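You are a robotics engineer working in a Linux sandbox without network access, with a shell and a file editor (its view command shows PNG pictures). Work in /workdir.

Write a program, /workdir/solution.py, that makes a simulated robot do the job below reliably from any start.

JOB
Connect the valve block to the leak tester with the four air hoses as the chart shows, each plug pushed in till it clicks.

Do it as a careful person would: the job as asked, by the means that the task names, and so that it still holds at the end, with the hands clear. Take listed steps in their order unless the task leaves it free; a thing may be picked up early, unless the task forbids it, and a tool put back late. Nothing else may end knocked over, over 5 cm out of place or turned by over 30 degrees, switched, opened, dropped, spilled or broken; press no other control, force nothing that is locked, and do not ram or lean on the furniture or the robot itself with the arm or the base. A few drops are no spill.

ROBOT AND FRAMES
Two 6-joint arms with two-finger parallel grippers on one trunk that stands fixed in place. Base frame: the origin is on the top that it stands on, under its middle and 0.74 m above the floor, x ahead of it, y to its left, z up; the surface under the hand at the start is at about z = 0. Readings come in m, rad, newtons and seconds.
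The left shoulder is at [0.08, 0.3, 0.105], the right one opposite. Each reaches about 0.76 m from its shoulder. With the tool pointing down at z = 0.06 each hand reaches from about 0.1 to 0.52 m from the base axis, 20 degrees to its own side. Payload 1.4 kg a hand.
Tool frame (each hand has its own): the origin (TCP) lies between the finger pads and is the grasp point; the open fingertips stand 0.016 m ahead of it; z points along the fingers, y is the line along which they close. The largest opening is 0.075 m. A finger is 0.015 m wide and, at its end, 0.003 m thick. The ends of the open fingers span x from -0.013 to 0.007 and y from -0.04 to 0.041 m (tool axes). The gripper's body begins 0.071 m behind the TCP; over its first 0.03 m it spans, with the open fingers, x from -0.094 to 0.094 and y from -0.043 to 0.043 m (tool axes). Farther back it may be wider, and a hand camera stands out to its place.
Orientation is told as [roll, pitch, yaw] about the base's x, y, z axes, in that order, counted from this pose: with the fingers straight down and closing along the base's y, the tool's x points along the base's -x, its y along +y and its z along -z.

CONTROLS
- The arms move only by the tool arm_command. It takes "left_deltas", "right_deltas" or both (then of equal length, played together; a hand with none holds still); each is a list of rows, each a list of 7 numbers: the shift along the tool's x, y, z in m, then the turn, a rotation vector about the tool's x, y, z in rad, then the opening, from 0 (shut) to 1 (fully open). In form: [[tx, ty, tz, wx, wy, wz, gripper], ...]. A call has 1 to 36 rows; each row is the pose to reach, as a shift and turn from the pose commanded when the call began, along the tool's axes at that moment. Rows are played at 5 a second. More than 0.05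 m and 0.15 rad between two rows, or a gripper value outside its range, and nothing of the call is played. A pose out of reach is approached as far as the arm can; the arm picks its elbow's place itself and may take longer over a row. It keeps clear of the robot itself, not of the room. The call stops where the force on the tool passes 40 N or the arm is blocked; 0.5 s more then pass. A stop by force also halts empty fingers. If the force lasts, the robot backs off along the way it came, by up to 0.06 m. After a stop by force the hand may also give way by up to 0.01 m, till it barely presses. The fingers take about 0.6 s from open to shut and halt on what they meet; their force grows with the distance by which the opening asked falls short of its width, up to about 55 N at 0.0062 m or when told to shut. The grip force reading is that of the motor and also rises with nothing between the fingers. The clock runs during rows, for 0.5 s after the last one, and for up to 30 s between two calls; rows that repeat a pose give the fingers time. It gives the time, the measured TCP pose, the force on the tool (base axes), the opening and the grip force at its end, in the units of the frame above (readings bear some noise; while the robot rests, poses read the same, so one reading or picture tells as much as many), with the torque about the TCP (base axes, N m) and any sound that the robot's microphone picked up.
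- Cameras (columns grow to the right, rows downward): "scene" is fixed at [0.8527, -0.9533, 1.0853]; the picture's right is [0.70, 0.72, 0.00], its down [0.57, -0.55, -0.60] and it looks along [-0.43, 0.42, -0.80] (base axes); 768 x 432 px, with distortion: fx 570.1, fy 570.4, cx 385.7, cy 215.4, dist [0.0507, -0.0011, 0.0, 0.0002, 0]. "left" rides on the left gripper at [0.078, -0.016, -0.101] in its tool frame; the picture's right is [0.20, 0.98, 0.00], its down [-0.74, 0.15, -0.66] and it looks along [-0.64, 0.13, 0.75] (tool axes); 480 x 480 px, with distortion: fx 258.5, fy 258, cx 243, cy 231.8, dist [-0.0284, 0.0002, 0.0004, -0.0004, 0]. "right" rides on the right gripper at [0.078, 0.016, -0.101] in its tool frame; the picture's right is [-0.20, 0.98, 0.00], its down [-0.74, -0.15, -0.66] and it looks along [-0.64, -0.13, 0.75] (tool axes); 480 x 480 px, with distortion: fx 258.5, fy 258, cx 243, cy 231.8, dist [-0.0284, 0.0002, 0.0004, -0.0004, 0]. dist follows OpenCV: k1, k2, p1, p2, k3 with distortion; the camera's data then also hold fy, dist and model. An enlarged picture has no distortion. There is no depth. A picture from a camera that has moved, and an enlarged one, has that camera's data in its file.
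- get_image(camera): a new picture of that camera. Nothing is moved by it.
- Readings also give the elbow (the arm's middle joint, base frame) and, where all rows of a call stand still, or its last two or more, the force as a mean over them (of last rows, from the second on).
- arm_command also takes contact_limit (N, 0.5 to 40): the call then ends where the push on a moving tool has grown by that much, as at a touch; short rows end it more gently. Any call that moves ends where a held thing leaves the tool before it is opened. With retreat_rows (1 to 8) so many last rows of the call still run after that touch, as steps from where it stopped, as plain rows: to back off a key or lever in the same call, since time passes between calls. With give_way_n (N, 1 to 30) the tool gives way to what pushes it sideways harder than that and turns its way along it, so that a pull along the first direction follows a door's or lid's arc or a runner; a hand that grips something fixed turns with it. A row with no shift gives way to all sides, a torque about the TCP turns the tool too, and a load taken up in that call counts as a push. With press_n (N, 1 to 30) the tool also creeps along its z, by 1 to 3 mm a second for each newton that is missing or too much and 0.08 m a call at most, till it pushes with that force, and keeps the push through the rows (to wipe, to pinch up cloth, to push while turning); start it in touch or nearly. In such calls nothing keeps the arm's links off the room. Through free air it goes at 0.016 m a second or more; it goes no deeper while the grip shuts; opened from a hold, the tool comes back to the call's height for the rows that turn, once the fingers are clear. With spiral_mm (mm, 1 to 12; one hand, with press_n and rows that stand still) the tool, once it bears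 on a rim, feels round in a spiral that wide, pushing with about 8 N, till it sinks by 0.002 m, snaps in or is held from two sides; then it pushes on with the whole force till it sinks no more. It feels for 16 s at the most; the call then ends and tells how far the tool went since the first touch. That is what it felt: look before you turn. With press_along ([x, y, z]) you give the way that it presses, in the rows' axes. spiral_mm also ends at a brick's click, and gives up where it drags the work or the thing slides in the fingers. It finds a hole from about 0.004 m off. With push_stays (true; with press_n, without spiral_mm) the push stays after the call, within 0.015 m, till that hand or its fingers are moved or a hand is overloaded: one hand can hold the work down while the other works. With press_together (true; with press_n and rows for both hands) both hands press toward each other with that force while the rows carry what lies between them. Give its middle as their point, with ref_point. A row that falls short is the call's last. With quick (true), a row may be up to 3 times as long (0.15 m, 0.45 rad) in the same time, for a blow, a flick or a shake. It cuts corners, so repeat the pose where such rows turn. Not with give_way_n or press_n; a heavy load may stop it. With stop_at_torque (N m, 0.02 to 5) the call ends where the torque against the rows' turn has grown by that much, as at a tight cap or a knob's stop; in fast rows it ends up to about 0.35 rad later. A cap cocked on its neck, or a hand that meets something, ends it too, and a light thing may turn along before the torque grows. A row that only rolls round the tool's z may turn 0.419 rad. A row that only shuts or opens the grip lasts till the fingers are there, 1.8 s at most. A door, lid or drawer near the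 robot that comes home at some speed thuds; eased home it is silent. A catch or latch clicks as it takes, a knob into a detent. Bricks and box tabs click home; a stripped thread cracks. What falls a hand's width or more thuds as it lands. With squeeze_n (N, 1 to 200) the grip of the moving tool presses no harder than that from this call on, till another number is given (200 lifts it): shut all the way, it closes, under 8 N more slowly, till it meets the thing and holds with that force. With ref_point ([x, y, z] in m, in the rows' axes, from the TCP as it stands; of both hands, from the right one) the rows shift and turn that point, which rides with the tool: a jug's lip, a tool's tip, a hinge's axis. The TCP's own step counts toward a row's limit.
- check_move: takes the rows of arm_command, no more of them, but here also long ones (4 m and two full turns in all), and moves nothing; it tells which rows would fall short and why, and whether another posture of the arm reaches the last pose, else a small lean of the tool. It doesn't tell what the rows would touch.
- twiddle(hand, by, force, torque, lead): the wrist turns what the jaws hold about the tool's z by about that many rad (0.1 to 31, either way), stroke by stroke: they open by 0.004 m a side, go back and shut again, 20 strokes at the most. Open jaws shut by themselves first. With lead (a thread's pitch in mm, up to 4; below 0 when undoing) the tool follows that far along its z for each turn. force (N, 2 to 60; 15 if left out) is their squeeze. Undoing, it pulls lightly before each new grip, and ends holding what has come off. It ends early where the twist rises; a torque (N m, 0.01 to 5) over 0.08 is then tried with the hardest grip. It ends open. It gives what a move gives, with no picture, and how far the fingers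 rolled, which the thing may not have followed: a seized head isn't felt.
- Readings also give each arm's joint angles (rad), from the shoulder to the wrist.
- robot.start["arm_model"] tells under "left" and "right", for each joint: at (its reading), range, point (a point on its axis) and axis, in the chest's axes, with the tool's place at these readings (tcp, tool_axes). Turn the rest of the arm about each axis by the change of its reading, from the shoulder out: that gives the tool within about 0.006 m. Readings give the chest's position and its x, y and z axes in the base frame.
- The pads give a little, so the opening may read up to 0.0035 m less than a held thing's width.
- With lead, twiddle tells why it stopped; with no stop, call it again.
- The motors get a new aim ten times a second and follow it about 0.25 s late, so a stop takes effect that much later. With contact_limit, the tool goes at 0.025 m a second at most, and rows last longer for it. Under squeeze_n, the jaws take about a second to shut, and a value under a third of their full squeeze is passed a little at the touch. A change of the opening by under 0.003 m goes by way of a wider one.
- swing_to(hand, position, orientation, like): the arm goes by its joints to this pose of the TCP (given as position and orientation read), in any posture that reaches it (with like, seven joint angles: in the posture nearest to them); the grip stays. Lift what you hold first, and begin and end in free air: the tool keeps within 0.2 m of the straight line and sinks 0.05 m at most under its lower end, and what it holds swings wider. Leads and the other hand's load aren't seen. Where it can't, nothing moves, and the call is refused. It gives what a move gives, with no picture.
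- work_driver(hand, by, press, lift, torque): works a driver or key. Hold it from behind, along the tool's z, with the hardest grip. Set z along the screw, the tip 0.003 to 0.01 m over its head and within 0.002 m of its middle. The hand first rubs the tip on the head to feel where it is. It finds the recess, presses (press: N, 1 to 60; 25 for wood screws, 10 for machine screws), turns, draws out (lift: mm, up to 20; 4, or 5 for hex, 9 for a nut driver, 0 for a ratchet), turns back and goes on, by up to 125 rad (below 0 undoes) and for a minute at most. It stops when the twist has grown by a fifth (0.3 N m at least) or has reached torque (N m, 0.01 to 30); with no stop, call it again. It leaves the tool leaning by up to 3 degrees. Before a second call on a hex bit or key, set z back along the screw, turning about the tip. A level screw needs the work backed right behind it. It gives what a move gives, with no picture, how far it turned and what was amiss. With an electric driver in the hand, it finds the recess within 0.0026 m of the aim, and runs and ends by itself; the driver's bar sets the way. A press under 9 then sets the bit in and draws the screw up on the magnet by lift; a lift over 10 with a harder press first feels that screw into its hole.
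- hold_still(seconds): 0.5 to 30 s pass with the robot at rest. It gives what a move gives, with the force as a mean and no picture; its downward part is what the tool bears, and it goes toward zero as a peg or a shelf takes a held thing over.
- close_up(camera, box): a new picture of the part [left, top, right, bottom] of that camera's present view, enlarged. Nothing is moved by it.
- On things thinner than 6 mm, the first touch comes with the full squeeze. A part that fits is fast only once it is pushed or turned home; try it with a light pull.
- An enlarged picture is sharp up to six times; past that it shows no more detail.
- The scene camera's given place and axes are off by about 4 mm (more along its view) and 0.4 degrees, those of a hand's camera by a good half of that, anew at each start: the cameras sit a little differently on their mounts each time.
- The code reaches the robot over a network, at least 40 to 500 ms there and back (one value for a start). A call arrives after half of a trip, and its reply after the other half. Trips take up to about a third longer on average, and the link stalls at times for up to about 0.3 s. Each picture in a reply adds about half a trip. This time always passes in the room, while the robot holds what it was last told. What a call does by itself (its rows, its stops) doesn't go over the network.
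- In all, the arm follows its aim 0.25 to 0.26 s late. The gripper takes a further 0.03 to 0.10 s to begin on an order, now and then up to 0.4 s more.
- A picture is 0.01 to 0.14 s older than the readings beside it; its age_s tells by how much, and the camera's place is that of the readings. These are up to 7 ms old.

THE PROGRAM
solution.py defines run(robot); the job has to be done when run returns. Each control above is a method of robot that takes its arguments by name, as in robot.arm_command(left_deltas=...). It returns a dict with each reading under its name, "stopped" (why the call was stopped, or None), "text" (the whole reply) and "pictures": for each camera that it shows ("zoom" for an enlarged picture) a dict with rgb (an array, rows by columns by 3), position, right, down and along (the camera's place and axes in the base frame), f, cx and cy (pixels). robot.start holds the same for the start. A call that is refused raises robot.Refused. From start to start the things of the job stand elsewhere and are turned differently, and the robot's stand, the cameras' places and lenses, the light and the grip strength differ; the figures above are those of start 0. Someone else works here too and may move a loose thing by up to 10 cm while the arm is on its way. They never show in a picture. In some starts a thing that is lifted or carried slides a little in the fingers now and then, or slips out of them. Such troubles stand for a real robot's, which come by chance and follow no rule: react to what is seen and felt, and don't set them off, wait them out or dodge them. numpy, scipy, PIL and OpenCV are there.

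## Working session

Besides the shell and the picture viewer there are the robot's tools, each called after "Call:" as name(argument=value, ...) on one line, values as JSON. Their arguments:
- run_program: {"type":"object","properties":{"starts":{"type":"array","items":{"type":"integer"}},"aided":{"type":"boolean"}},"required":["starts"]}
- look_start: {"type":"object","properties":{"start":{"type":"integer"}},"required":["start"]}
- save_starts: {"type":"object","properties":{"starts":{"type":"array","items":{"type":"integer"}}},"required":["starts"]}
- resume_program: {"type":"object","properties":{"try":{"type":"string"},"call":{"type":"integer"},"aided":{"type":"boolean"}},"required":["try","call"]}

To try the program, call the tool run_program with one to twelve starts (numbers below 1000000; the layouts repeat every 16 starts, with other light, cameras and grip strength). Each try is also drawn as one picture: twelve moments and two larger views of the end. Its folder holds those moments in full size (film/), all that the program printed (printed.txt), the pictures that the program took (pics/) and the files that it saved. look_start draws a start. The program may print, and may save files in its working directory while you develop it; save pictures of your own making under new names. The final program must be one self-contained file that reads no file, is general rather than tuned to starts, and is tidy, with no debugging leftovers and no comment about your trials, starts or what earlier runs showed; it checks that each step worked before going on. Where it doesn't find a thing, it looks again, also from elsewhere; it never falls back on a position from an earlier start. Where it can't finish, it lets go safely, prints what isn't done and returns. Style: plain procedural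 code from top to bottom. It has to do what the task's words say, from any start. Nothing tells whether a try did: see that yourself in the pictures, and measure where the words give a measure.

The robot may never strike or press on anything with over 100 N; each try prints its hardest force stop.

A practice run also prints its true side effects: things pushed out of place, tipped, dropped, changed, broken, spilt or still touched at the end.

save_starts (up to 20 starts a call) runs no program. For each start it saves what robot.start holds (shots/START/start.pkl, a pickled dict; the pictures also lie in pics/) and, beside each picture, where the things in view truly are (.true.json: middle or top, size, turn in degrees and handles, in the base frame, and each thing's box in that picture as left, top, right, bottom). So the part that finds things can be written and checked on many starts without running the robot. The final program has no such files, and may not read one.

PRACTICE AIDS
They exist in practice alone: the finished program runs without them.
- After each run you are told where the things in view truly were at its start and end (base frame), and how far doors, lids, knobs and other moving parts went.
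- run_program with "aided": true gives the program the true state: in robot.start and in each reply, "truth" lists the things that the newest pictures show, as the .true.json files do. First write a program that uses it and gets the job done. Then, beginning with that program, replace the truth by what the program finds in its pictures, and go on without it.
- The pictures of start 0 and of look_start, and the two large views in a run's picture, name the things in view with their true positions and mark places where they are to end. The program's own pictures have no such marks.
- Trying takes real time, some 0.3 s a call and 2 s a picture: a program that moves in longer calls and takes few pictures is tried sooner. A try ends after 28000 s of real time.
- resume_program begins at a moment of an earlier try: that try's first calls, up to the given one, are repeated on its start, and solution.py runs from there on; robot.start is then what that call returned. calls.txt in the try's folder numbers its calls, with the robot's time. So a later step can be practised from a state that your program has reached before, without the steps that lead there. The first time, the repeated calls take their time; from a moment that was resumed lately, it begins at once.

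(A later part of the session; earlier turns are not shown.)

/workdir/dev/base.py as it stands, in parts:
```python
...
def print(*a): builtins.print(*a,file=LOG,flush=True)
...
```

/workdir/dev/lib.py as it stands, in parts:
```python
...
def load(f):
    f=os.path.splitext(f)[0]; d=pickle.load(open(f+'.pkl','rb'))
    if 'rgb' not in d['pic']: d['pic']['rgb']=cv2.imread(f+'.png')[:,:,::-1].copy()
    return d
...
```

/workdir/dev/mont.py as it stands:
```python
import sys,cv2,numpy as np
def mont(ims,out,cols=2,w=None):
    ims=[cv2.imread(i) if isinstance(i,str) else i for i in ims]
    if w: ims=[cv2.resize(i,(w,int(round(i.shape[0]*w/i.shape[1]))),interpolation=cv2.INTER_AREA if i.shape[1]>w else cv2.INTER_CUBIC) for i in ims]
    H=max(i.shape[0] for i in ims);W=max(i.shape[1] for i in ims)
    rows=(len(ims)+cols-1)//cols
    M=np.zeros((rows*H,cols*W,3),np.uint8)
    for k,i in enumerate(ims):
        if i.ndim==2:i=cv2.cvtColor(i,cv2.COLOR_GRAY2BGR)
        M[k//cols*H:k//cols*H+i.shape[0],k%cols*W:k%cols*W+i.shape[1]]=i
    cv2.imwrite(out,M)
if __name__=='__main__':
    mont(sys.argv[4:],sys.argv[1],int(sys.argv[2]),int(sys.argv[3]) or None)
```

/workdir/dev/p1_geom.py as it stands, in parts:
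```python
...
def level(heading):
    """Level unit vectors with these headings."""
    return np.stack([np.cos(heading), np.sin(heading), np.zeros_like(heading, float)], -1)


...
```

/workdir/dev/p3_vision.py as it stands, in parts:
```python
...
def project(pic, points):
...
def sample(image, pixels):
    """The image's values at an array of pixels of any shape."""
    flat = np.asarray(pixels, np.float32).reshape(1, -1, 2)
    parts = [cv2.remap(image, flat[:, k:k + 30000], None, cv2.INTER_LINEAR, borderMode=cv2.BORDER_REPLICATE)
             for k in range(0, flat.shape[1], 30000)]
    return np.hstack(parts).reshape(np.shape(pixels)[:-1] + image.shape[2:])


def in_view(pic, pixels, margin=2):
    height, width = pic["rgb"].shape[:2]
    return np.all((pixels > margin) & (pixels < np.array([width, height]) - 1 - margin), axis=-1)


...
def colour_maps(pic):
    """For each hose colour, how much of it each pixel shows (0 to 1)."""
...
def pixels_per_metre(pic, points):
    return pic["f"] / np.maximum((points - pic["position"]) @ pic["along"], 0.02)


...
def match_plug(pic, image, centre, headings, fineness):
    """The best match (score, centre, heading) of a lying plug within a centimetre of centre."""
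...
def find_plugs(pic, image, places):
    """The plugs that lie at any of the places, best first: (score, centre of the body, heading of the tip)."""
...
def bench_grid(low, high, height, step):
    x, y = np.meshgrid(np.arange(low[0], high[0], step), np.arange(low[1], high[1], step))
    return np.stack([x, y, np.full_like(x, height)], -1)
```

```bash
cd /workdir/dev; mkdir -p old/c13; cp p*.py old/c13/; ./st.sh 035_start124 035_start140 035_start129 035_start136 035_start138 035_start131 035_start137 035_start127 035_start123 035_start130 035_start156 035_start145 | cut -c1-150
```

```text
== 035_start124
 1 t1 r plug l c0.95 (508,-48,79) b00 [79 -15 20]>297,83,140,-15,0 g OK t=57 =34
 2 v4 g in r c0.19 (527,-459,268) b00 [268 3 -5]>-10 g P OK t=100 =73
 3 t2 g plug l c0.03 (424,155,111) b00 [111 0 0]>278,36,120,0,0 g OK t=127 =92
 4 t2 g in r c0.40 (266,32,133) b00 [143 3 0]>17 g P OK t=203 =155
 5 v2 r in r c0.68 (483,-478,276) b00 [266 3 0]>-12 g P OK t=244 =196
 6 t1 r in r c0.35 (308,83,119) b00 [125 3 10]>12 g P OK t=294 =244
 7 t4 y in l c0.20 (405,27,105) b00 [105 3 10]>-27 g P OK t=350 =308
 8 v3 y in r c0.01 (381,-596,245) b00 [246 3 0]>-12 g P OK t=393 =353
 9 v1 b in r c1.10 (450,-652,268) b00 [248 3 -10]>-12 g P OK t=438 =397
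10 t3 b in r c2.19 (343,-64,300) b00 [275 3 -5]>17 FAIL t=479 =422
11 t3 b plug l c1.74 (348,-72,105) b00 [105 -30 -20]>417,10,60,-30,0 g OK t=538 =460
12 t3 b in l c0.10 (411,30,94) b00 [89 3 5]>-35 g g g P OK t=600 =517
== 035_start140
 1 t1 r plug l c1.10 (505,-68,77) b00 [77 -20 20]>291,54,140,-20,0 g OK t=76 =38
 2 v4 g in r c0.22 (524,-469,268) b00 [268 3 -5]>-12 g P OK t=138 =77
 3 t2 g plug l c0.03 (413,122,111) b00 [111 0 0]>276,10,140,-0,-18 g OK t=178 =100
 4 t2 g in r c0.18 (270,-10,148) b00 [153 3 0]>17 g g P OK t=294 =171
 5 v2 r in r c1.30 (481,-504,278) b00 [268 3 0]>-12 g P OK t=358 =214
 6 t1 r in r c0.13 (297,43,124) b00 [124 3 5]>10 g P OK t=420 =255
 7 t4 y in l c0.36 (403,3,105) b00 [95 3 10]>-29 g P OK t=487 =300
 8 v3 y in r c0.01 (382,-599,245) b00 [246 3 0]>-12 g P OK t=550 =343
 9 v1 b in r c0.84 (446,-659,268) b00 [248 3 -10]>-12 g noplug FAIL t=579 =360
10 v1 b in r c1.02 (444,-664,270) b00 [250 3 -10]>-12 g g g P OK t=658 =414
11 t3 b hose r c0.06 (410,-294,128) b24 [129 0 -5]>431,-232,100,-14,18 g OK t=731 =448
12 t3 b in l c1.78 (320,-55,139) b00 [149 3 -20]>-37 g g P OK t=864 =533
== 035_start129
 1 t1 r plug l c2.13 (540,-104,81) b00 [91 -35 20]>296,55,140,-35,0 g OK t=62 =38
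 2 t1 r in r c0.25 (296,54,131) b00 [126 3 5]>10 g P OK t=109 =77
 3 v2 r in r c0.57 (430,-567,231) b00 [232 3 0]>-12 g P OK t=156 =124
 4 v3 y in r c1.04 (402,-628,274) b00 [249 3 0]>-12 g P OK t=206 =171
 5 t4 y in l c2.51 (459,32,86) b00 [86 3 10]>-32 g P OK t=256 =217
 6 v4 g in r c0.79 (535,-583,268) b00 [258 3 -15]>-12 g P OK t=306 =266
 7 t2 g plug l c0.29 (443,-3,144) b00 [144 -15 0]>279,53,140,-15,0 g OK t=332 =287
 8 t2 g in r c0.13 (278,48,144) b00 [144 3 5]>14 g P OK t=376 =330
 9 v1 b in r c1.00 (372,-514,268) b00 [263 3 15]>-12 g P OK t=426 =377
10 t3 b in l c0.16 (384,27,105) b00 [100 3 5]>-37 g g P OK t=479 =427
== 035_start136
 1 t1 r plug r c2.29 (561,-102,75) b00 [85 30 15]>276,28,140,1,0 g OK t=76 =36
 2 t1 r in r c0.15 (277,36,131) b00 [131 3 0]>10 g P OK t=133 =79
 3 v2 r in r c2.42 (436,-554,191) b00 [216 3 -5]>-12 g nolabel P OK t=186 =121
 4 v4 g in r c0.42 (423,-648,264) b00 [249 3 -5]>-10 g nolabel nolabel P OK t=244 =170
 5 t3 b in l c1.65 (449,-34,105) b00 [85 3 20]>-37 g P OK t=299 =216
 6 v1 b in r c0.39 (485,-624,259) b00 [254 3 -10]>-10 g P OK t=353 =264
 7 t2 g plug l c0.38 (477,-5,101) b00 [101 -15 10]>274,60,140,-15,0 g OK t=389 =286
 8 t2 g in r c0.94 (310,5,139) b00 [144 3 5]>12 g P OK t=439 =329
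 9 t4 y in l c0.09 (398,5,86) b00 [86 3 5]>-29 g P OK t=493 =378
10 v3 y in r c0.12 (384,-627,255) b00 [250 3 0]>-12 g P OK t=544 =426
== 035_start138
 1 t1 r plug l c1.31 (542,-37,79) b00 [79 -25 20]>276,89,140,-25,0 g OK t=68 =37
 2 t1 r in r c0.23 (279,91,129) b00 [129 3 10]>12 g P OK t=120 =80
 3 v3 y plug r c0.95 (560,-534,304) b00 [124 -30 10]>434,-556,60,-30,0 g OK t=156 =102
 4 v3 y in r c0.01 (433,-558,253) b00 [253 3 0]>-12 g P OK t=203 =144
 5 t4 y in l c1.76 (274,-4,119) b00 [140 3 -20]>-27 g g g P OK t=275 =214
 6 v4 g hose r c0.48 (434,-233,-111) b24 [238 0 0]>473,-224,260,0,-18 g OK t=308 =235
 7 v2 r plug r c0.40 (527,-466,302) b00 [122 -15 10]>433,-528,80,-15,0 g OK t=337 =256
 8 v2 r in r c0.15 (432,-516,266) b00 [261 3 0]>-12 g P OK t=381 =298
 9 v1 b in r c0.70 (337,-601,264) b00 [244 3 0]>-12 g P OK t=427 =342
10 t3 b in l c0.89 (318,33,101) b00 [121 3 -5]>-35 g P OK t=474 =386
11 v4 g hose r c2.88 (415,-380,-141) b06 [219 10 0]>427,-528,240,10,0 nosight FAIL t=491 =396
12 v4 g hose r c2.73 (414,-381,-141) b06 [219 10 0]>427,-528,240,10,0 nosight FAIL t=509 =406
13 v4 g hose r c2.89 (415,-380,-141) b06 [219 10 0]>427,-528,240,10,0 nosight FAIL t=528 =416
14 v4 g hose r c1.78 (416,-381,-141) b06 [219 10 0]>427,-528,240,10,0 nosight FAIL t=545 =426
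15 t2 g plug l c0.05 (499,139,92) b00 [92 0 5]>279,86,140,0,0 g OK t=615 =468
16 v4 g in r c0.01 (458,-435,249) b00 [249 3 0]>-7 g g P OK t=674 =530
17 t2 g in r c0.54 (294,86,141) b00 [131 3 10]>14 g P OK t=723 =580
== 035_start131
 1 v4 g in r c0.15 (504,-466,272) b00 [267 3 -5]>-7 g P OK t=79 =61
 2 t2 g plug l c0.07 (464,161,101) b00 [101 0 0]>276,79,120,0,0 g OK t=111 =81
 3 t2 g in r c0.19 (275,81,131) b00 [131 3 5]>14 g P OK t=159 =123
 4 v2 r in r c0.21 (432,-551,264) b00 [254 3 0]>-12 g P OK t=206 =164
 5 t4 y in l c0.95 (372,-21,114) b00 [104 3 10]>-27 g P OK t=260 =214
 6 v3 y in r c0.91 (466,-613,270) b00 [250 3 -10]>-12 g P OK t=309 =258
 7 t1 r plug l c0.03 (433,63,103) b00 [103 -5 0]>276,50,120,-5,0 g OK t=340 =281
 8 t1 r in r c1.96 (311,10,135) b00 [145 3 5]>10 g P OK t=384 =323
 9 t3 b in l c0.01 (332,128,94) b00 [94 3 0]>-35 g g P OK t=448 =384
10 v1 b in r c1.20 (368,-514,279) b00 [259 3 10]>-12 g P OK t=499 =432
== 035_start137
 1 t2 g plug l c1.59 (552,-40,82) b00 [82 -30 20]>298,53,140,-30,0 g OK t=70 =38
 2 t2 g in r c0.17 (305,41,131) b00 [126 3 5]>14 g P OK t=129 =79
 3 v4 g in r c0.48 (479,-589,221) b00 [226 3 -15]>-12 g P OK t=184 =121
 4 v2 r in r c0.58 (468,-557,270) b00 [260 3 0]>-12 g P OK t=240 =163
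 5 t3 b in l c0.71 (476,-17,79) b00 [69 3 15]>-37 g P OK t=308 =213
 6 v1 b in r c1.75 (451,-686,278) b00 [253 3 -10]>-12 g P OK t=368 =258
 7 t1 r plug l c0.07 (449,49,101) b00 [101 -5 5]>301,36,140,-5,0 g OK t=405 =281
 8 t1 r in r c0.06 (302,28,137) b00 [137 3 5]>10 g P OK t=462 =323
 9 t4 y in l c0.11 (413,23,84) b00 [79 3 5]>-32 g P OK t=526 =370
10 v3 y in r c0.10 (344,-588,238) b00 [233 3 5]>-12 g P OK t=582 =412
== 035_start127
 1 v4 g in r c0.81 (506,-639,259) b00 [254 3 -15]>-12 g P OK t=81 =62
 2 t2 g plug l c0.53 (501,-1,137) b00 [137 -25 0]>277,74,140,-25,0 g OK t=116 =84
 3 t2 g in r c0.18 (278,70,144) b00 [139 3 5]>17 g P OK t=166 =126
 4 v2 r hose r c0.23 (521,-450,-77) b30 [272 5 -5]>551,-429,220,5,-36 g OK t=208 =150
 5 t1 r plug r c1.26 (556,-132,109) b00 [99 25 15]>281,53,160,11,18 g OK t=246 =175
 6 t1 r in r c0.06 (275,68,139) b00 [139 3 5]>12 g P OK t=296 =219
 7 v2 r in r c0.81 (510,-593,225) b00 [230 3 -20]>-14 g P OK t=348 =266
 8 t3 b in l c0.50 (466,-18,77) b00 [72 3 15]>-37 g P OK t=399 =309
 9 v1 b hose r c0.02 (393,-576,-92) b12 [87 -5 0]>380,-527,60,-5,0 g OK t=433 =330
10 v1 b in r c0.01 (324,-630,235) b00 [236 3 0]>-12 g P OK t=482 =375
11 v3 y plug r c0.39 (383,-711,274) b00 [94 -20 5]>358,-658,40,-20,18 g OK t=523 =397
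12 v3 y in r c0.41 (369,-691,253) b00 [238 3 -5]>-12 g P OK t=571 =441
13 t4 y plug r c0.00 (324,-45,119) b00 [300 0 0]>315,15,320,0,0 g OK t=606 =461
14 t4 y in l c0.23 (322,9,117) b00 [128 3 0]>-29 g P OK t=656 =507
== 035_start123
 1 v4 g in r c0.21 (481,-579,261) b00 [256 3 -5]>-10 g P OK t=73 =56
 2 t2 g plug l c0.25 (508,66,115) b00 [116 -15 5]>272,54,140,-15,0 g OK t=103 =77
 3 t2 g in r c0.11 (270,47,144) b00 [139 3 5]>12 g P OK t=148 =120
 4 t1 r plug l c0.78 (578,93,84) b00 [84 -5 20]>294,53,140,-5,0 g OK t=179 =141
 5 t1 r in r c0.20 (292,53,135) b00 [135 3 10]>7 g P OK t=223 =183
 6 v2 r in r c2.72 (398,-510,219) b00 [219 3 0]>-12 g P OK t=264 =224
 7 v1 b in r c0.40 (331,-637,251) b00 [241 3 0]>-10 g P OK t=306 =265
 8 t3 b in l c1.11 (445,-9,107) b00 [92 3 20]>-37 g P OK t=356 =313
 9 v3 y in r c1.62 (357,-759,264) b00 [239 3 -10]>-12 g g P OK t=408 =362
10 t4 y plug l c1.61 (358,-129,113) b00 [113 -25 -20]>311,10,140,-25,0 g OK t=442 =386
11 t4 y in l c0.10 (313,1,124) b00 [129 3 0]>-29 g P OK t=486 =427
== 035_start130
 1 v4 g in r c0.45 (585,-427,272) b00 [272 3 -15]>-10 g P OK t=72 =58
 2 t2 g plug l c0.03 (430,148,119) b00 [120 0 0]>284,79,140,0,0 g OK t=100 =77
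 3 t2 g in r c0.25 (290,86,141) b00 [141 3 10]>14 g P OK t=150 =122
 4 v2 r in r c0.01 (432,-488,251) b00 [251 3 0]>-12 g P OK t=194 =165
 5 t1 r plug l c0.38 (538,80,90) b00 [90 -15 10]>282,50,120,-15,0 g OK t=224 =187
 6 t1 r in r c0.15 (289,54,119) b00 [125 3 5]>10 g P OK t=271 =233
 7 t4 y in l c0.01 (368,47,94) b00 [94 3 0]>-29 g P OK t=324 =287
 8 v3 y in r c0.04 (386,-603,249) b00 [249 3 0]>-12 g P OK t=368 =331
 9 v1 b in r c0.20 (472,-614,245) b00 [246 3 -10]>-12 g P OK t=416 =375
10 t3 b plug l c0.53 (475,-33,111) b00 [111 -20 10]>342,21,120,-20,0 g OK t=445 =395
11 t3 b in l c0.05 (349,20,117) b00 [118 3 0]>-37 g g g P OK t=507 =456
== 035_start156
 1 t1 r plug l c0.83 (490,-57,81) b00 [81 -20 15]>255,68,140,-20,0 g OK t=61 =34
 2 v4 g in r c0.25 (509,-465,268) b00 [268 3 -10]>-10 g P OK t=110 =74
 3 t2 g in l c0.06 (410,136,105) b00 [105 3 0]>-37 g P OK t=166 =121
 4 t1 r in r c0.22 (253,70,137) b00 [137 3 10]>12 g P OK t=219 =165
 5 v2 r in r c0.83 (459,-593,216) b00 [221 3 -20]>-12 g P OK t=276 =221
 6 t4 y in l c0.10 (386,20,103) b00 [98 3 5]>-25 g P OK t=330 =270
 7 v3 y in r c0.01 (364,-595,244) b00 [244 3 0]>-12 g P OK t=380 =315
 8 v1 b in r c1.23 (431,-652,270) b00 [245 3 -10]>-12 g g g P OK t=444 =373
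 9 t3 b hose r c0.09 (386,-269,111) b18 [112 -5 -5]>426,-140,120,-5,18 g OK t=478 =392
10 t3 b hose r c0.00 (480,-216,95) b32 [96 0 0]>429,-300,100,-0,18 FAIL t=506 =406
11 t3 b hose r c1.17 (399,-225,-129) b04 [231 -15 10]>338,8,180,-29,0 g OK t=542 =428
12 t3 b in l c0.40 (347,-7,144) b00 [154 3 -10]>-32 g g g P OK t=605 =483
== 035_start145
 1 t1 r plug l c2.17 (545,-94,79) b00 [89 -35 20]>282,47,140,-35,0 g {heard: thud]} OK t=64 =36
 2 t1 r hose r c0.30 (568,-187,74) b10 [84 10 5]>361,-24,140,-19,18 g OK t=103 =54
 3 t1 r in r c0.33 (318,53,119) b00 [120 3 5]>12 g P OK t=159 =98
 4 v2 r in r c0.42 (435,-553,238) b00 [238 3 0]>-12 g P OK t=210 =143
 5 t4 y in l c0.45 (475,-14,62) b00 [52 3 10]>-32 g!0.0 FAIL t=239 =162
 6 v3 y in r c0.99 (413,-619,274) b00 [249 3 0]>-12 g P OK t=291 =206
 7 t4 y in l c0.72 (479,15,77) b00 [77 3 15]>-32 g!0.0 FAIL t=317 =224
 8 t4 y plug l c0.69 (485,20,77) b00 [257 10 -5]>345,110,260,10,0 g OK t=348 =244
 9 t4 y in l c0.15 (353,74,103) b00 [103 3 0]>-32 g P OK t=403 =298
10 v4 g in r c0.95 (540,-585,272) b00 [262 3 -15]>-12 g P OK t=459 =348
11 t2 g plug l c0.51 (450,30,105) b00 [105 -10 0]>286,74,140,-10,0 g OK t=490 =371
12 t2 g in r c0.56 (316,40,137) b00 [127 3 5]>17 g P OK t=539 =414
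13 v1 b in r c0.95 (377,-509,270) b00 [265 3 15]>-12 g P OK t=588 =459
14 t3 b in l c0.23 (393,30,109) b00 [109 3 10]>-37 g g g P OK t=653 =518
```

```bash
cd /workdir/dev; ./step.sh 035_start145 1 2 | cut -c1-220; echo; ./step.sh 035_start145 5 1 | cut -c1-220;  echo; ./step.sh 035_start145 7 1 | cut -c1-220
```

```text
plan_step (((tester,0,red),move plug),left,cost 2.17 op 0.034,red [544.8,-94.5] 79 deg 0.84 b0.00,R(h,p,r)=[89.0,-35.0,20.0],-> [282.3,46.7,20.5] R(h,p,r)=[140.0,-35.0,0.
    #21 t=45.0 (6s) arm_c l n=15 [536.5,-79.5,74.1] F [-4.2,3.8,-1.2] op 0.0342
    travel True
  011_l sight red [536.9,-87.3] 83 deg 0.88 b0.00 (true,r,[537.0,-92.0,8.0],90)
    #23 t=47.3 (2s) arm_c l n=4 [530.5,-79.1,35.8] F [6.4,-3.2,0.6] op 0.0342
      nudge miss [-0.7,1.5,-8.3] [0.6,1.1,0.4] dq [15,-66,280,-228,37,55] trail [9,-43,27,-32,15,14] q [0.65,0.92,0.95,0.66,1.29,-0.83]
  012_l sight red [536.3,-85.3] 84 deg 0.89 b0.00 (true,r,[537.0,-92.0,8.0],90)
    #25 t=49.3 (1s) arm_c l n=4 [530.8,-78.5,21.7] F [5.3,-3.1,0.9] op 0.0342
      nudge miss [0.3,0.3,-0.4] [-0.0,-0.2,0.2] dq [4,-22,110,-111,14,10] trail [9,-41,20,-23,11,11] q [0.66,0.9,1.05,0.55,1.3,-0.82]
    #26 t=50.1 (1s) arm_c l n=1 [530.9,-78.5,19.2] F [4.6,-3.3,0.1] op 0.0342
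    #27 t=51.1 (2s) arm_c l n=1 [531.2,-78.9,18.4] F [4.8,-3.8,2.0] op 0.0342
    #28 t=52.0 (1s) arm_c l n=1 [532.1,-79.8,18.5] F [3.4,-2.5,0.4] op 0.0342
    #29 t=52.8 (1s) arm_c l n=1 [532.6,-80.2,18.2] F [2.9,-2.0,2.9] op 0.0342
    #30 t=53.6 (1s) arm_c l n=1 [532.4,-80.0,18.0] F [2.2,-0.3,4.6] op 0.0342
    #31 t=55.0 (2s) arm_c l n=1 [534.5,-81.4,16.6] F [3.0,-2.0,1.6] op 0.0202
    #32 t=56.0 (2s) arm_c l n=1 [536.1,-82.3,18.4] F [2.4,-0.1,1.1] op 0.0133
  grip_on_bench True 0.0133 dz [5.6,-3.6,-3.7] F [2.4,-0.1,1.1]
 take True
    #33 t=57.8 (5s) arm_c l n=6 [535.4,-81.7,91.1] F [0.0,1.1,-1.4] op 0.002
      nudge miss [-0.7,0.6,2.7] [-0.1,0.1,-0.1] dq [-1,-32,-233,265,-3,0] trail [9,-39,-11,10,8,11] q [0.66,0.85,0.89,0.7,1.3,-0.82]
    #34 t=58.9 (2s) arm_c l n=1 [535.1,-81.6,92.8] F [-0.8,0.9,-2.3] op 0.0269 [heard: thud]
!!  [heard: thud]
 lay_down None
    #35 t=59.9 (1s) arm_c l n=2 [533.1,-79.4,167.2] F [2.4,-1.4,1.9] op 0.0269
    #36 t=63.5 (3s) arm_c l n=13 [233.6,303.0,200.7] F [0.3,-1.8,1.9] op 0.0269
    travel True
do_step True t=64 real=124 call=36

plan_step (((tester,3,yellow),plug in),left,cost 0.45 op 0.034,yellow [475.0,-14.4] 62 deg 0.89 b0.00,R(h,p,r)=[52.0,3.0,10.0],-> roll -32)
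    #149 t=221.1 (5s) arm_c l n=17 [463.6,-11.2,70.8] F [-5.2,3.0,-2.1] op 0.0342
  062_l sight yellow [469.8,-8.9] 71 deg 0.93 b0.00 (true,y,[467.0,-14.0,8.0],88)
    #151 t=223.4 (2s) arm_c l n=4 [465.1,-11.8,37.5] F [0.8,-0.4,1.4] op 0.0342
  063_l sight yellow [468.9,-8.7] 71 deg 0.92 b0.00 (true,y,[467.0,-14.0,8.0],88)
    #153 t=225.9 (3s) arm_c l n=5 [465.8,-12.8,27.1] F [5.4,-3.9,0.9] op 0.0342
    #154 t=226.7 (2s) arm_c l n=1 [466.3,-13.5,25.3] F [4.6,-4.1,2.1] op 0.0342
    #155 t=227.5 (2s) arm_c l n=1 [467.0,-13.5,24.2] F [4.2,-4.5,2.6] op 0.0342
    #156 t=228.4 (2s) arm_c l n=1 [467.2,-13.5,22.7] F [3.1,-2.9,3.1] op 0.0342
    #157 t=229.2 (2s) arm_c l n=1 [467.7,-13.3,22.1] F [2.7,-4.0,4.1] op 0.0342
    #158 t=230.5 (3s) arm_c l n=1 [469.2,-13.6,20.6] F [3.8,-3.8,4.3] op 0.0198
    #159 t=231.6 (2s) arm_c l n=1 [474.2,-18.2,31.9] F [0.9,0.3,-0.3] op 0.0
  grip_on_bench False 0.0 dz [9.0,-7.0,12.6] F [0.9,0.3,-0.3]
 take False
    #160 t=232.9 (1s) arm_c l n=1 [473.7,-17.0,32.6] F [-1.4,1.5,-2.3] op 0.0239
 put_back None
    #161 t=234.3 (1s) arm_c l n=4 [473.5,-15.6,80.0] F [-4.5,4.0,-1.3] op 0.0239
    #162 t=238.7 (4s) arm_c l n=17 [235.3,308.0,200.1] F [0.8,-0.4,1.3] op 0.0239
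do_step False t=239 real=535 call=162

plan_step (((tester,3,yellow),plug in),left,cost 0.72 op 0.031,yellow [479.4,15.2] 77 deg 0.84 b0.00,R(h,p,r)=[77.0,3.0,15.0],-> roll -32)
    #212 t=301.3 (4s) arm_c l n=14 [467.6,15.8,69.9] F [-2.5,2.9,-0.5] op 0.0311
  089_l sight yellow [474.3,22.5] 81 deg 0.94 b0.00 (true,y,[471.0,19.0,8.0],90)
    #214 t=303.4 (2s) arm_c l n=3 [471.4,17.4,47.7] F [5.3,-4.1,0.5] op 0.0311
  090_l sight yellow [472.8,22.4] 83 deg 0.93 b0.00 (true,y,[471.0,19.0,8.0],90)
    #216 t=305.3 (1s) arm_c l n=2 [467.8,20.4,39.9] F [-3.7,3.2,-0.6] op 0.0311
  091_l sight yellow [472.3,23.3] 83 deg 0.92 b0.00 (true,y,[471.0,19.0,8.0],90)
    #218 t=307.8 (4s) arm_c l n=5 [468.2,21.4,32.5] F [2.6,-3.1,3.4] op 0.0311
    #219 t=308.7 (3s) arm_c l n=1 [471.1,21.2,33.0] F [3.3,-2.3,3.9] op 0.0311
    #220 t=309.5 (2s) arm_c l n=1 [473.6,20.4,28.2] F [3.3,-3.9,1.6] op 0.0197
    #221 t=310.5 (2s) arm_c l n=1 [473.4,19.0,27.4] F [1.3,-1.1,-0.3] op 0.0
  grip_on_bench False 0.0 dz [4.9,-0.7,7.2] F [1.3,-1.1,-0.3]
 take False
    #222 t=311.9 (2s) arm_c l n=1 [473.3,21.0,27.9] F [-1.2,2.1,-1.8] op 0.0243
 put_back None
    #223 t=313.3 (2s) arm_c l n=4 [474.2,21.6,73.5] F [-3.6,2.5,-1.8] op 0.0243
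    #224 t=316.9 (3s) arm_c l n=13 [234.2,307.6,200.8] F [0.0,-0.5,0.6] op 0.0243
do_step False t=317 real=737 call=224
```

```bash
cd /workdir/dev; grep -l thud /workdir/runs/0[23]*/log.txt; cat step.sh top.py | head -60
```

```text
/workdir/runs/020_start56/log.txt
/workdir/runs/030_start92/log.txt
/workdir/runs/032_start92/log.txt
/workdir/runs/033_start92/log.txt
/workdir/runs/035_start145/log.txt
#!/bin/bash
# step.sh run n [level]: the log of one step, compact
python3 - "$@" <<'P'
import sys,re
run,N=sys.argv[1],int(sys.argv[2]); lev=int(sys.argv[3]) if len(sys.argv)>3 else 0
n=0; pic=''; out=[]
for l in open('/workdir/runs/%s/log.txt'%run):
    l=l.rstrip().replace("'","").replace(', ',',')
    if l.startswith('plan_step (('): n+=1
    if n!=N or l.startswith(('survey','plan_step None')) or re.fullmatch(r'!! +\[(heard: snap,)?stops so far.*N\]',l): continue
    l=re.sub(r'\[stops so far: \d+,the hardest at \d+ N\]','',l)
    m=re.match(r'\s+#(\d+) pic (\S+)',l)
    if m: pic=m.group(2); continue
    if l.startswith('    '):
        if lev>=2 or (lev==1 and ('find_held' in l or '#' in l)): print(l[:170])
        continue
    if l.startswith('  sight_port'):
        m=re.match(r'  sight_port (\w+) (\S+) unit (\S+) (\S+) roll (\S+) \(true,(\w),\[(\S+)\],(\S+)\)',l)
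        if m: l='  %s%s %s u%s T%s %s'%(pic[:3],'' if m.group(1)=='True' else '?',m.group(2),m.group(4),m.group(7).replace('.0',''),m.group(8))
    elif l.startswith(('  sight ','  gripped')): l='  '+pic+l[1:]
    elif l.startswith('  bear'):
        p=l.split(); print('      ^bear',p[1],'F',p[3],'c',p[5]) if lev else None; continue
    print(l[:170])
    if l.startswith('do_step'): break
P
from lib import *
import re
run=sys.argv[1]; which=[int(a) for a in sys.argv[2:]]
S=[]; pics=[]
for l in open('../runs/%s/log.txt'%run):
    m=re.match(r'\s+#(\d+) pic (\S+_sz?) ',l)
    if m: pics.append(m.group(2))
    if l.startswith('plan_step (('): S.append((pics[-3:],l))
    if l.startswith('final'): S.append((pics[-3:],''))
ims=[]
X,Y=np.meshgrid(np.arange(0.27,0.72,0.0018),np.arange(-0.78,0.25,0.0018),indexing='ij'); G=np.stack([X,Y,0*X+0.005],-1)
for n,(names,l) in enumerate(S,1):
    if which and n not in which: continue
    im=None
    for nm in names:
        d=load('../runs/%s/%s'%(run,nm)); p=dict(d['pic']); p['position']=p['position']+d['shift']; uv=project(p,G); v=sample(p['rgb'],uv); m=in_view(p,uv)
        if im is None: im=v
        im[m]=v[m]
    im=(255*(im[:,:,::-1]/np.percentile(im,97)).clip(0,1)**0.8).astype(np.uint8).copy()
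    px=lambda x,y:(int((y/1000+0.78)/0.0018),int((x/1000-0.27)/0.0018))
    m=re.search(r"\(\('(\w+)', (\d), '(\w+)'\), '([\w ]+)'\), '(\w+)'.*?\[(\S+), (\S+)\] ",l)
    if m:
        a=px(float(m.group(6)),float(m.group(7))); cv2.circle(im,a,10,(255,0,255),1)
        t=re.search(r'-> \[(\S+), (\S+),',l)
        if t: cv2.arrowedLine(im,a,px(float(t.group(1)),float(t.group(2))),(255,0,255),1,tipLength=0.05)
        cv2.putText(im,'%d %s%d %s %s %s'%(n,m.group(1)[0],int(m.group(2))+1,m.group(3),m.group(4),m.group(5)),(4,244),0,0.5,(255,255,255),1)
    ims.append(im)
while len(ims)%3: ims.append(0*ims[0])
cv2.imwrite('../view/a.png',np.vstack([np.hstack(ims[k:k+3]) for k in range(0,len(ims),3)]))
```

```bash
cd /workdir/dev; python3 top.py 035_start138 1 3 5 6 7 9 11 15 16; grep -n "^survey" ../runs/035_start138/log.txt | sed -n 10,40p | cut -c1-200
```

```text
733:survey scene g(342,-415,231,0.93) b(318,32,101,0.79) g<rb b<r
833:survey scene g(375,-419,223,0.97) g<ry
852:survey scene g(375,-419,223,0.97) g<ry
871:survey scene g(375,-419,223,0.97) g<ry
890:survey scene g(375,-419,223,0.97) g<ry
909:survey scene g(375,-419,223,0.97) g<ry
915:survey scene g(375,-419,223,0.97) g<ry
919:survey right
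925:survey scene g(375,-419,223,0.97) g<ry
929:survey right g(381,-424,227,0.77) g<ryb
935:survey scene g(375,-419,223,0.97) g<ry
939:survey right g(498,138,92,0.94)
979:survey scene g(458,-434,249,0.96) g(278,91,139,0.79) g<ry
1117:survey scene g(293,86,141,0.78) g<ry
1335:survey scene
```

View /workdir/view/a.png

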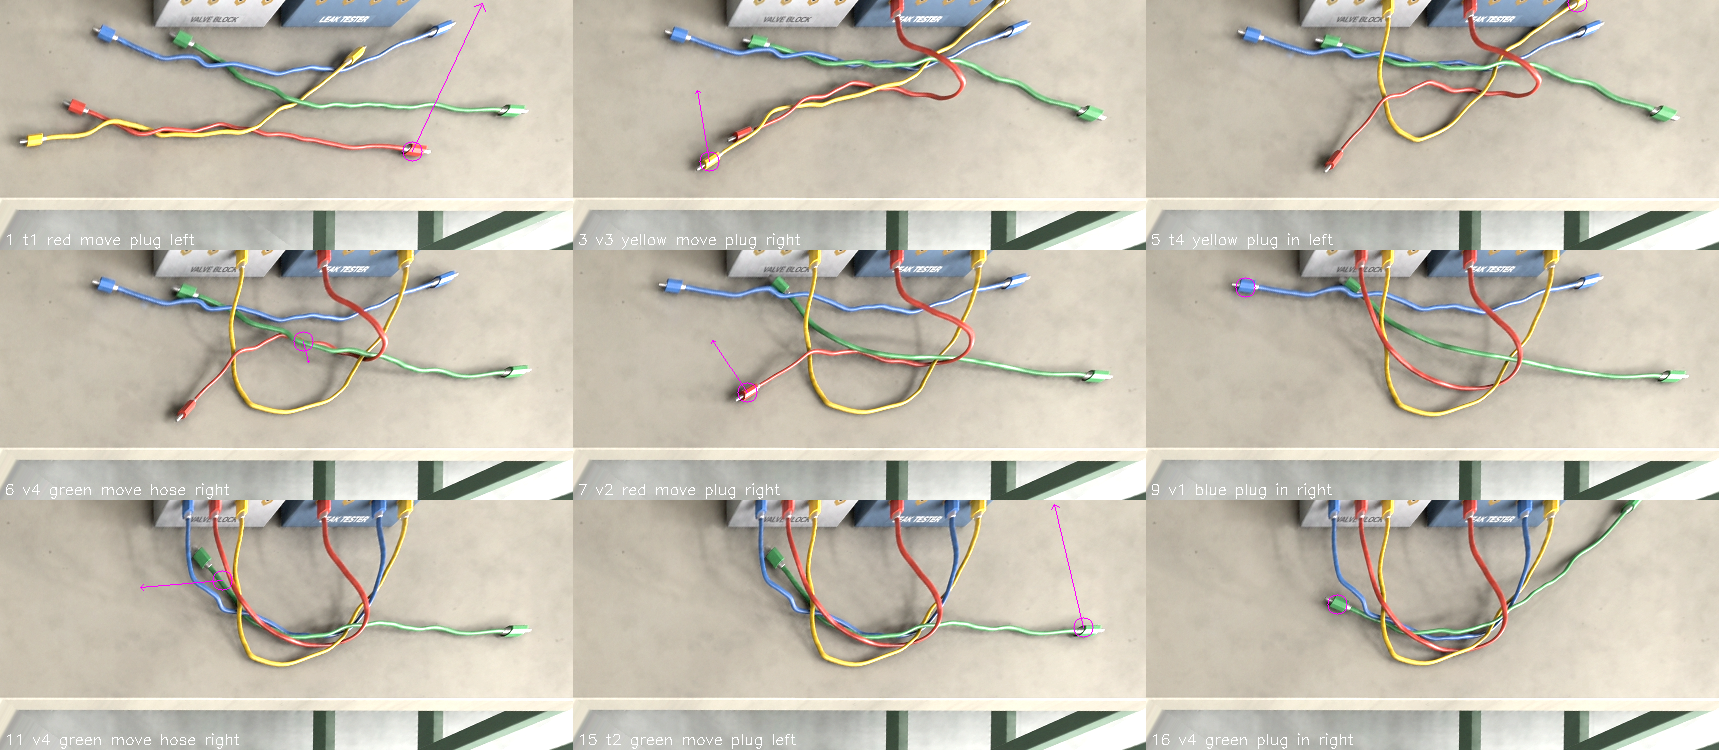

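```bash
cd /workdir/dev; sed -n 826,834p ../runs/035_start138/log.txt | cut -c1-150; cat lib.py | head -30; cat > t60.py <<'E'
from lib import *
run=sys.argv[1]; col=sys.argv[2]; c=np.array([float(sys.argv[3]),float(sys.argv[4]),0.0075]); ims=[]
for nm in sys.argv[5:]:
    d=load('../runs/%s/%s'%(run,nm)); p=d['pic']
    uv=project(p,c); 
    if not in_view(p,uv): print(nm,'out',uv); continue
    m=colour_maps(p)[col]
    places=bench_grid(c-0.03,c+0.03,0.0075,0.002).reshape(-1,3)
    px=project(p,places); ok=sample(m,px)>0.4
    print(nm,ok.sum(),find_plugs(p,m,places[ok]), match_plug(p,m,c,np.radians(np.arange(0,360,15)),1000))
    circle = np.array([level(angle)[:2] for angle in np.arange(8) * np.pi / 4])
    rings = px[:, None] + circle * 0.005 * pixels_per_metre(p, places)[:, None, None]
    print('thick',np.sort(sample(m, rings), axis=1)[:, 1:4].mean(1).max())
    u,v=uv.astype(int); cut=lambda a:cv2.resize(cv2.getRectSubPix(a,(90,70),(float(u),float(v))),None,fx=5,fy=5,interpolation=cv2.INTER_NEAREST)
    ims.append(np.hstack([cut(p['rgb'])[:,:,::-1],cv2.cvtColor(cut((m*255).astype(np.uint8)),cv2.COLOR_GRAY2BGR)]))
cv2.imwrite('../view/a.png',np.vstack(ims))
E
```

```text
do_step True t=474 real=1323 call=386
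    #387 pic 159_s 
    #388 pic 160_sz 
check_ports 6 [('tester', 0)]
    #389 pic 161_s 
    #390 pic 162_sz 
    #391 pic 163_sz 
survey scene g(375,-419,223,0.97) g<ry
plan_step ((('valve', 3, 'green'), 'move hose'), 'right', 'cost 2.88 op 0.015', 'green [415.0, -380.2] -141 deg 0.00 b0.06', 'R(h,p,r)=[219.0, 10.0, 0
import os,pickle,glob,json,sys,time
D='/workdir/dev/'
for _f in ('p1_geom','p2_motion','p0_labels','p3_vision','p4_scene','p5_plan','p6_job'):
    if os.path.exists(D+_f+'.py'): exec(compile(open(D+_f+'.py').read(),_f,'exec'))
from mont import mont
def load(f):
    f=os.path.splitext(f)[0]; d=pickle.load(open(f+'.pkl','rb'))
    if 'rgb' not in d['pic']: d['pic']['rgb']=cv2.imread(f+'.png')[:,:,::-1].copy()
    return d
def tool_of(d,h='right'): return read_pose(d['read'],h)
def dots(im,uv,c=(0,0,255),r=1):
    for u in np.reshape(uv,(-1,2)):
        if np.all(np.abs(u)<5000): cv2.circle(im,tuple(np.round(u*16).astype(int).tolist()),int(r*16),c,-1,cv2.LINE_AA,4)
def bgr(p): return p['rgb'][:,:,::-1].copy()
def fake_zoom(pic,box):
    w,h=pic['rgb'].shape[1::-1]; s=min(w/(box[2]-box[0]),h/(box[3]-box[1]),6); c=np.array([box[0]+box[2],box[1]+box[3]])/2
    z={k:pic[k] for k in('position','right','down','along')}; z['f']=pic['f']*s; z['cx']=w/2-(c[0]-pic['cx'])*s; z['cy']=h/2-(c[1]-pic['cy'])*s
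    u,v=np.meshgrid(np.arange(w),np.arange(h)); rays=np.stack([(u-z['cx'])/z['f'],(v-z['cy'])/z['f'],0*u+1.],-1)@camera_axes(pic).T+pic['position']
    return z,rays
def replay(full0,zooms):
    def look(bot,camera,box=None):
        bot['picture']=full=dict(full0,position=full0['position']+bot['scene shift'])
        if box is None: return full
        z,rays=fake_zoom(full0,box); z['rgb']=sample(full0['rgb'],project(full0,rays))
        for p in sorted(zooms,key=lambda p:p['f']):
            uv=project(p,rays); m=in_view(p,uv); z['rgb'][m]=sample(p['rgb'],uv)[m]
        return dict(z,position=full['position'])
    globals()['look']=look

def mm(v): return (np.asarray(v)*1000).round(1).tolist()
```

```bash
cd /workdir/dev; grep -n "^check_ports\|^press_again" ../runs/035_start138/log.txt | tr '\n' ';'; echo; grep -c "^press_again" ../runs/035_*/log.txt;  python3 t60.py 035_start138 green 0.499 0.135 162_sz 163_sz
```

```text
67:check_ports 0 [];168:check_ports 1 [];208:check_ports 1 [];303:check_ports 2 [];454:check_ports 3 [];495:check_ports 3 [('tester', 0)];534:check_ports 3 [('tester', 0)];629:check_ports 4 [('tester', 0)];729:check_ports 5 [('tester', 0)];829:check_ports 6 [('tester', 0)];848:check_ports 6 [('tester', 0)];867:check_ports 6 [('tester', 0)];886:check_ports 6 [('tester', 0)];905:check_ports 6 [('tester', 0)];975:check_ports 6 [('tester', 0)];1113:check_ports 7 [('tester', 0)];1227:check_ports 8 [('tester', 0)];1276:press_again ('tester', 0);1279:check_ports 8 [('tester', 0)];1328:press_again ('tester', 0);1331:check_ports 8 [];
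../runs/035_start123/log.txt:0
../runs/035_start124/log.txt:0
../runs/035_start127/log.txt:0
../runs/035_start129/log.txt:0
../runs/035_start130/log.txt:0
../runs/035_start131/log.txt:0
../runs/035_start136/log.txt:0
../runs/035_start137/log.txt:0
../runs/035_start138/log.txt:2
../runs/035_start140/log.txt:0
../runs/035_start145/log.txt:0
../runs/035_start156/log.txt:0
162_sz out [813.66947408  56.28431883]
163_sz 138 [] (0.7226741313934326, array([0.50715223, 0.13994226, 0.0075    ]), np.float64(1.5707963267948966))
thick 0.65983564
```

View /workdir/view/a.png

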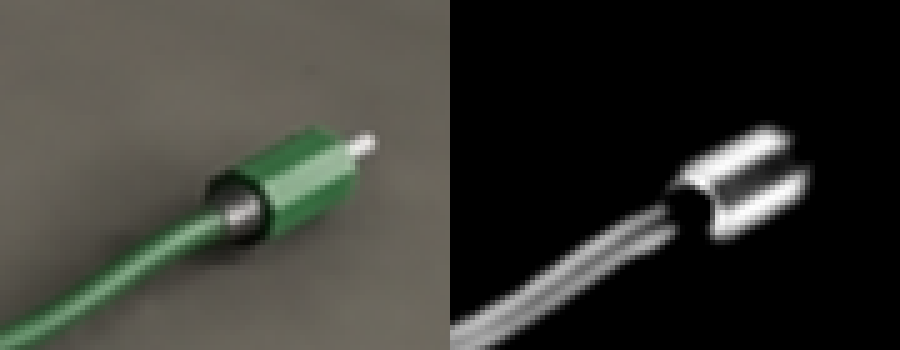

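```bash
cd /workdir/dev; sed -n 1227,1331p ../runs/035_start138/log.txt | grep -v "nudge miss\|find_label" | sed "s/'//g; s/, /,/g" | cut -c1-190
```

```text
check_ports 8 [(tester,0)]
    #583 t=726.3 (3s) arm_c r n=6 [354.2,-259.7,105.4] F [-2.8,-1.1,-1.2] op 0.0244 
    travel True
    #584 pic 259_r 
  sight_port True [3.8,-12.0,51.1] unit [316.7,-175.1,44.3] [0.2,0.6,-0.0] roll 10 (true,r,[325.0,-254.0,45.0],90)
    #585 t=728.4 (2s) arm_c r n=6 [349.2,-255.9,85.1] F [3.1,0.2,0.0] op 0.0244 
    #586 pic 260_r 
  sight_port True [-1.6,-8.1,30.0] unit [316.8,-175.3,44.7] [0.3,0.5,-0.1] roll 10 (true,r,[325.0,-254.0,45.0],90)
    #587 t=730.0 (1s) arm_c r n=4 [343.6,-251.0,77.2] F [3.3,-0.8,0.1] op 0.0244 
    #588 pic 261_r 
  sight_port True [-6.9,-3.3,22.4] unit [316.9,-175.7,44.6] [0.3,0.5,-0.1] roll 10 (true,r,[325.0,-254.0,45.0],90)
    #589 t=731.5 (2s) arm_c r n=4 [340.7,-249.5,67.5] F [3.4,-1.2,0.2] op 0.0244 
    #590 pic 262_r 
  sight_port True [-10.0,-2.1,12.6] unit [316.9,-175.3,44.6] [0.3,0.5,-0.1] roll 10 (true,r,[325.0,-254.0,45.0],90)
    #591 t=733.1 (1s) arm_c r n=4 [338.9,-247.1,56.5] F [0.9,-0.9,1.9] op 0.0244 
    #592 t=734.1 (2s) arm_c r n=1 [339.1,-247.0,56.3] F [0.4,-1.9,2.4] op 0.0139 
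    #593 t=735.4 (2s) arm_c r n=3 [335.9,-247.1,57.1] F [9.5,-1.4,1.3] op 0.0138 
    #594 pic 263_r 
  sight_port True [-11.1,0.2,1.9] unit [313.0,-175.5,45.1] [0.4,1.4,-0.0] roll 10 (true,r,[325.0,-253.0,45.0],90)
  bear 9 [-11.1,0.2,1.9] [9.5,-1.4,1.3] clicks 8
    #595 t=736.7 (2s) arm_c r n=3 [333.8,-247.1,57.1] F [15.8,-1.0,-1.0] op 0.0138 
    #596 pic 264_r 
  sight_port True [-11.3,0.1,1.9] unit [310.9,-175.5,45.4] [0.4,1.9,0.0] roll 10 (true,r,[325.0,-253.0,45.0],90)
  bear 17 [-11.3,0.1,1.9] [15.8,-1.0,-1.0] clicks 8
    #597 t=737.9 (2s) arm_c r n=2 [331.4,-247.0,55.8] F [18.5,-2.6,1.5] op 0.0138 
    #598 pic 265_r 
  sight_port True [-11.3,0.0,1.9] unit [308.3,-175.1,44.5] [0.4,2.4,0.0] roll 10 (true,r,[325.0,-254.0,45.0],90)
  bear 25 [-11.3,0.0,1.9] [18.5,-2.6,1.5] clicks 8
    #599 t=739.6 (3s) arm_c r n=5 [337.6,-248.0,56.8] F [0.2,-0.4,1.4] op 0.0138 
    #600 pic 266_r 
  sight_port True [-11.3,-0.1,1.9] unit [315.3,-176.1,44.4] [0.3,1.0,-0.1] roll 10 (true,r,[325.0,-254.0,45.0],90)
  bear 0 [-11.3,-0.1,1.9] [0.2,-0.4,1.4] clicks 8
    #601 t=741.7 (3s) arm_c r n=1 [336.0,-247.9,57.0] F [0.9,-1.1,0.6] op 0.0238 
    #602 t=743.5 (1s) arm_c r n=6 [351.9,-252.8,94.8] F [-3.3,-0.5,-0.8] op 0.0238 
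    #603 t=746.1 (2s) arm_c r n=6 [228.7,-289.4,202.8] F [-1.4,0.3,0.9] op 0.0238 
    travel True
press_again (tester,0)
    #604 pic 267_s 
    #605 pic 268_sz 
check_ports 8 [(tester,0)]
    #606 t=749.0 (2s) arm_c r n=6 [350.6,-261.1,105.2] F [-2.4,-0.3,-1.8] op 0.0238 
    travel True
    #607 pic 269_r 
  sight_port True [0.3,-12.6,50.8] unit [317.1,-175.4,44.4] [0.2,0.6,-0.0] roll 10 (true,r,[325.0,-254.0,45.0],90)
    #608 t=751.0 (1s) arm_c r n=6 [348.2,-252.1,86.5] F [3.9,-2.0,1.1] op 0.0238 
    #609 pic 270_r 
  sight_port True [-2.4,-4.7,31.9] unit [316.5,-175.5,44.5] [0.3,0.5,-0.1] roll 10 (true,r,[325.0,-254.0,45.0],90)
    #610 t=752.6 (1s) arm_c r n=4 [344.1,-251.2,76.3] F [2.2,-1.0,0.7] op 0.0238 
    #611 pic 271_r 
  sight_port True [-6.6,-3.5,21.4] unit [316.9,-175.6,44.6] [0.3,0.5,-0.1] roll 10 (true,r,[325.0,-254.0,45.0],90)
    #612 t=754.1 (2s) arm_c r n=4 [340.4,-249.3,67.1] F [3.3,-1.0,0.8] op 0.0238 
    #613 pic 272_r 
  sight_port True [-10.3,-1.9,11.9] unit [316.6,-175.6,44.5] [0.3,0.5,-0.1] roll 10 (true,r,[325.0,-254.0,45.0],90)
    #614 t=755.7 (2s) arm_c r n=4 [337.2,-246.4,52.8] F [-0.8,-0.7,0.5] op 0.0238 
    #615 t=756.7 (2s) arm_c r n=1 [337.3,-246.5,52.2] F [1.5,-1.3,2.9] op 0.0142 
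    #616 t=757.9 (2s) arm_c r n=3 [334.0,-246.7,53.0] F [8.7,-1.6,-0.9] op 0.0142 
    #617 pic 273_r 
  sight_port True [-13.1,0.6,-1.6] unit [313.1,-175.7,44.9] [0.4,1.5,-0.0] roll 10 (true,r,[325.0,-254.0,45.0],90)
  bear 9 [-13.1,0.6,-1.6] [8.7,-1.6,-0.9] clicks 8
    #618 t=759.2 (3s) arm_c r n=3 [332.1,-246.8,53.1] F [15.4,-0.7,-1.9] op 0.0142 
    #619 pic 274_r 
  sight_port True [-13.2,0.5,-1.6] unit [310.9,-175.4,45.4] [0.5,1.9,0.1] roll 10 (true,r,[325.0,-254.0,45.0],90)
  bear 17 [-13.2,0.5,-1.6] [15.4,-0.7,-1.9] clicks 8
    #620 t=760.4 (2s) arm_c r n=2 [329.7,-246.5,52.0] F [20.2,-2.5,1.7] op 0.0141 
    #621 pic 275_r 
  sight_port True [-13.3,0.4,-1.7] unit [308.4,-175.0,44.4] [0.5,2.4,0.1] roll 10 (true,r,[325.0,-254.0,45.0],90)
  bear 25 [-13.3,0.4,-1.7] [20.2,-2.5,1.7] clicks 8
    #622 t=762.2 (3s) arm_c r n=5 [336.0,-248.2,52.6] F [1.3,-0.2,-1.3] op 0.0141 
    #623 pic 276_r 
  sight_port True [-13.3,0.3,-1.7] unit [315.4,-176.5,44.5] [0.3,1.0,-0.2] roll 10 (true,r,[325.0,-254.0,45.0],90)
  bear 0 [-13.3,0.3,-1.7] [1.3,-0.2,-1.3] clicks 8
    #624 t=764.1 (2s) arm_c r n=1 [333.0,-248.3,53.4] F [-0.5,-0.1,0.3] op 0.024 
    #625 t=765.9 (1s) arm_c r n=6 [349.3,-253.3,92.9] F [-3.4,0.8,-1.9] op 0.024 
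    #626 t=768.5 (2s) arm_c r n=6 [229.4,-289.7,204.7] F [-0.2,0.8,1.4] op 0.024 
    travel True
press_again (tester,0)
    #627 pic 277_s 
    #628 pic 278_sz 
check_ports 8 []
```

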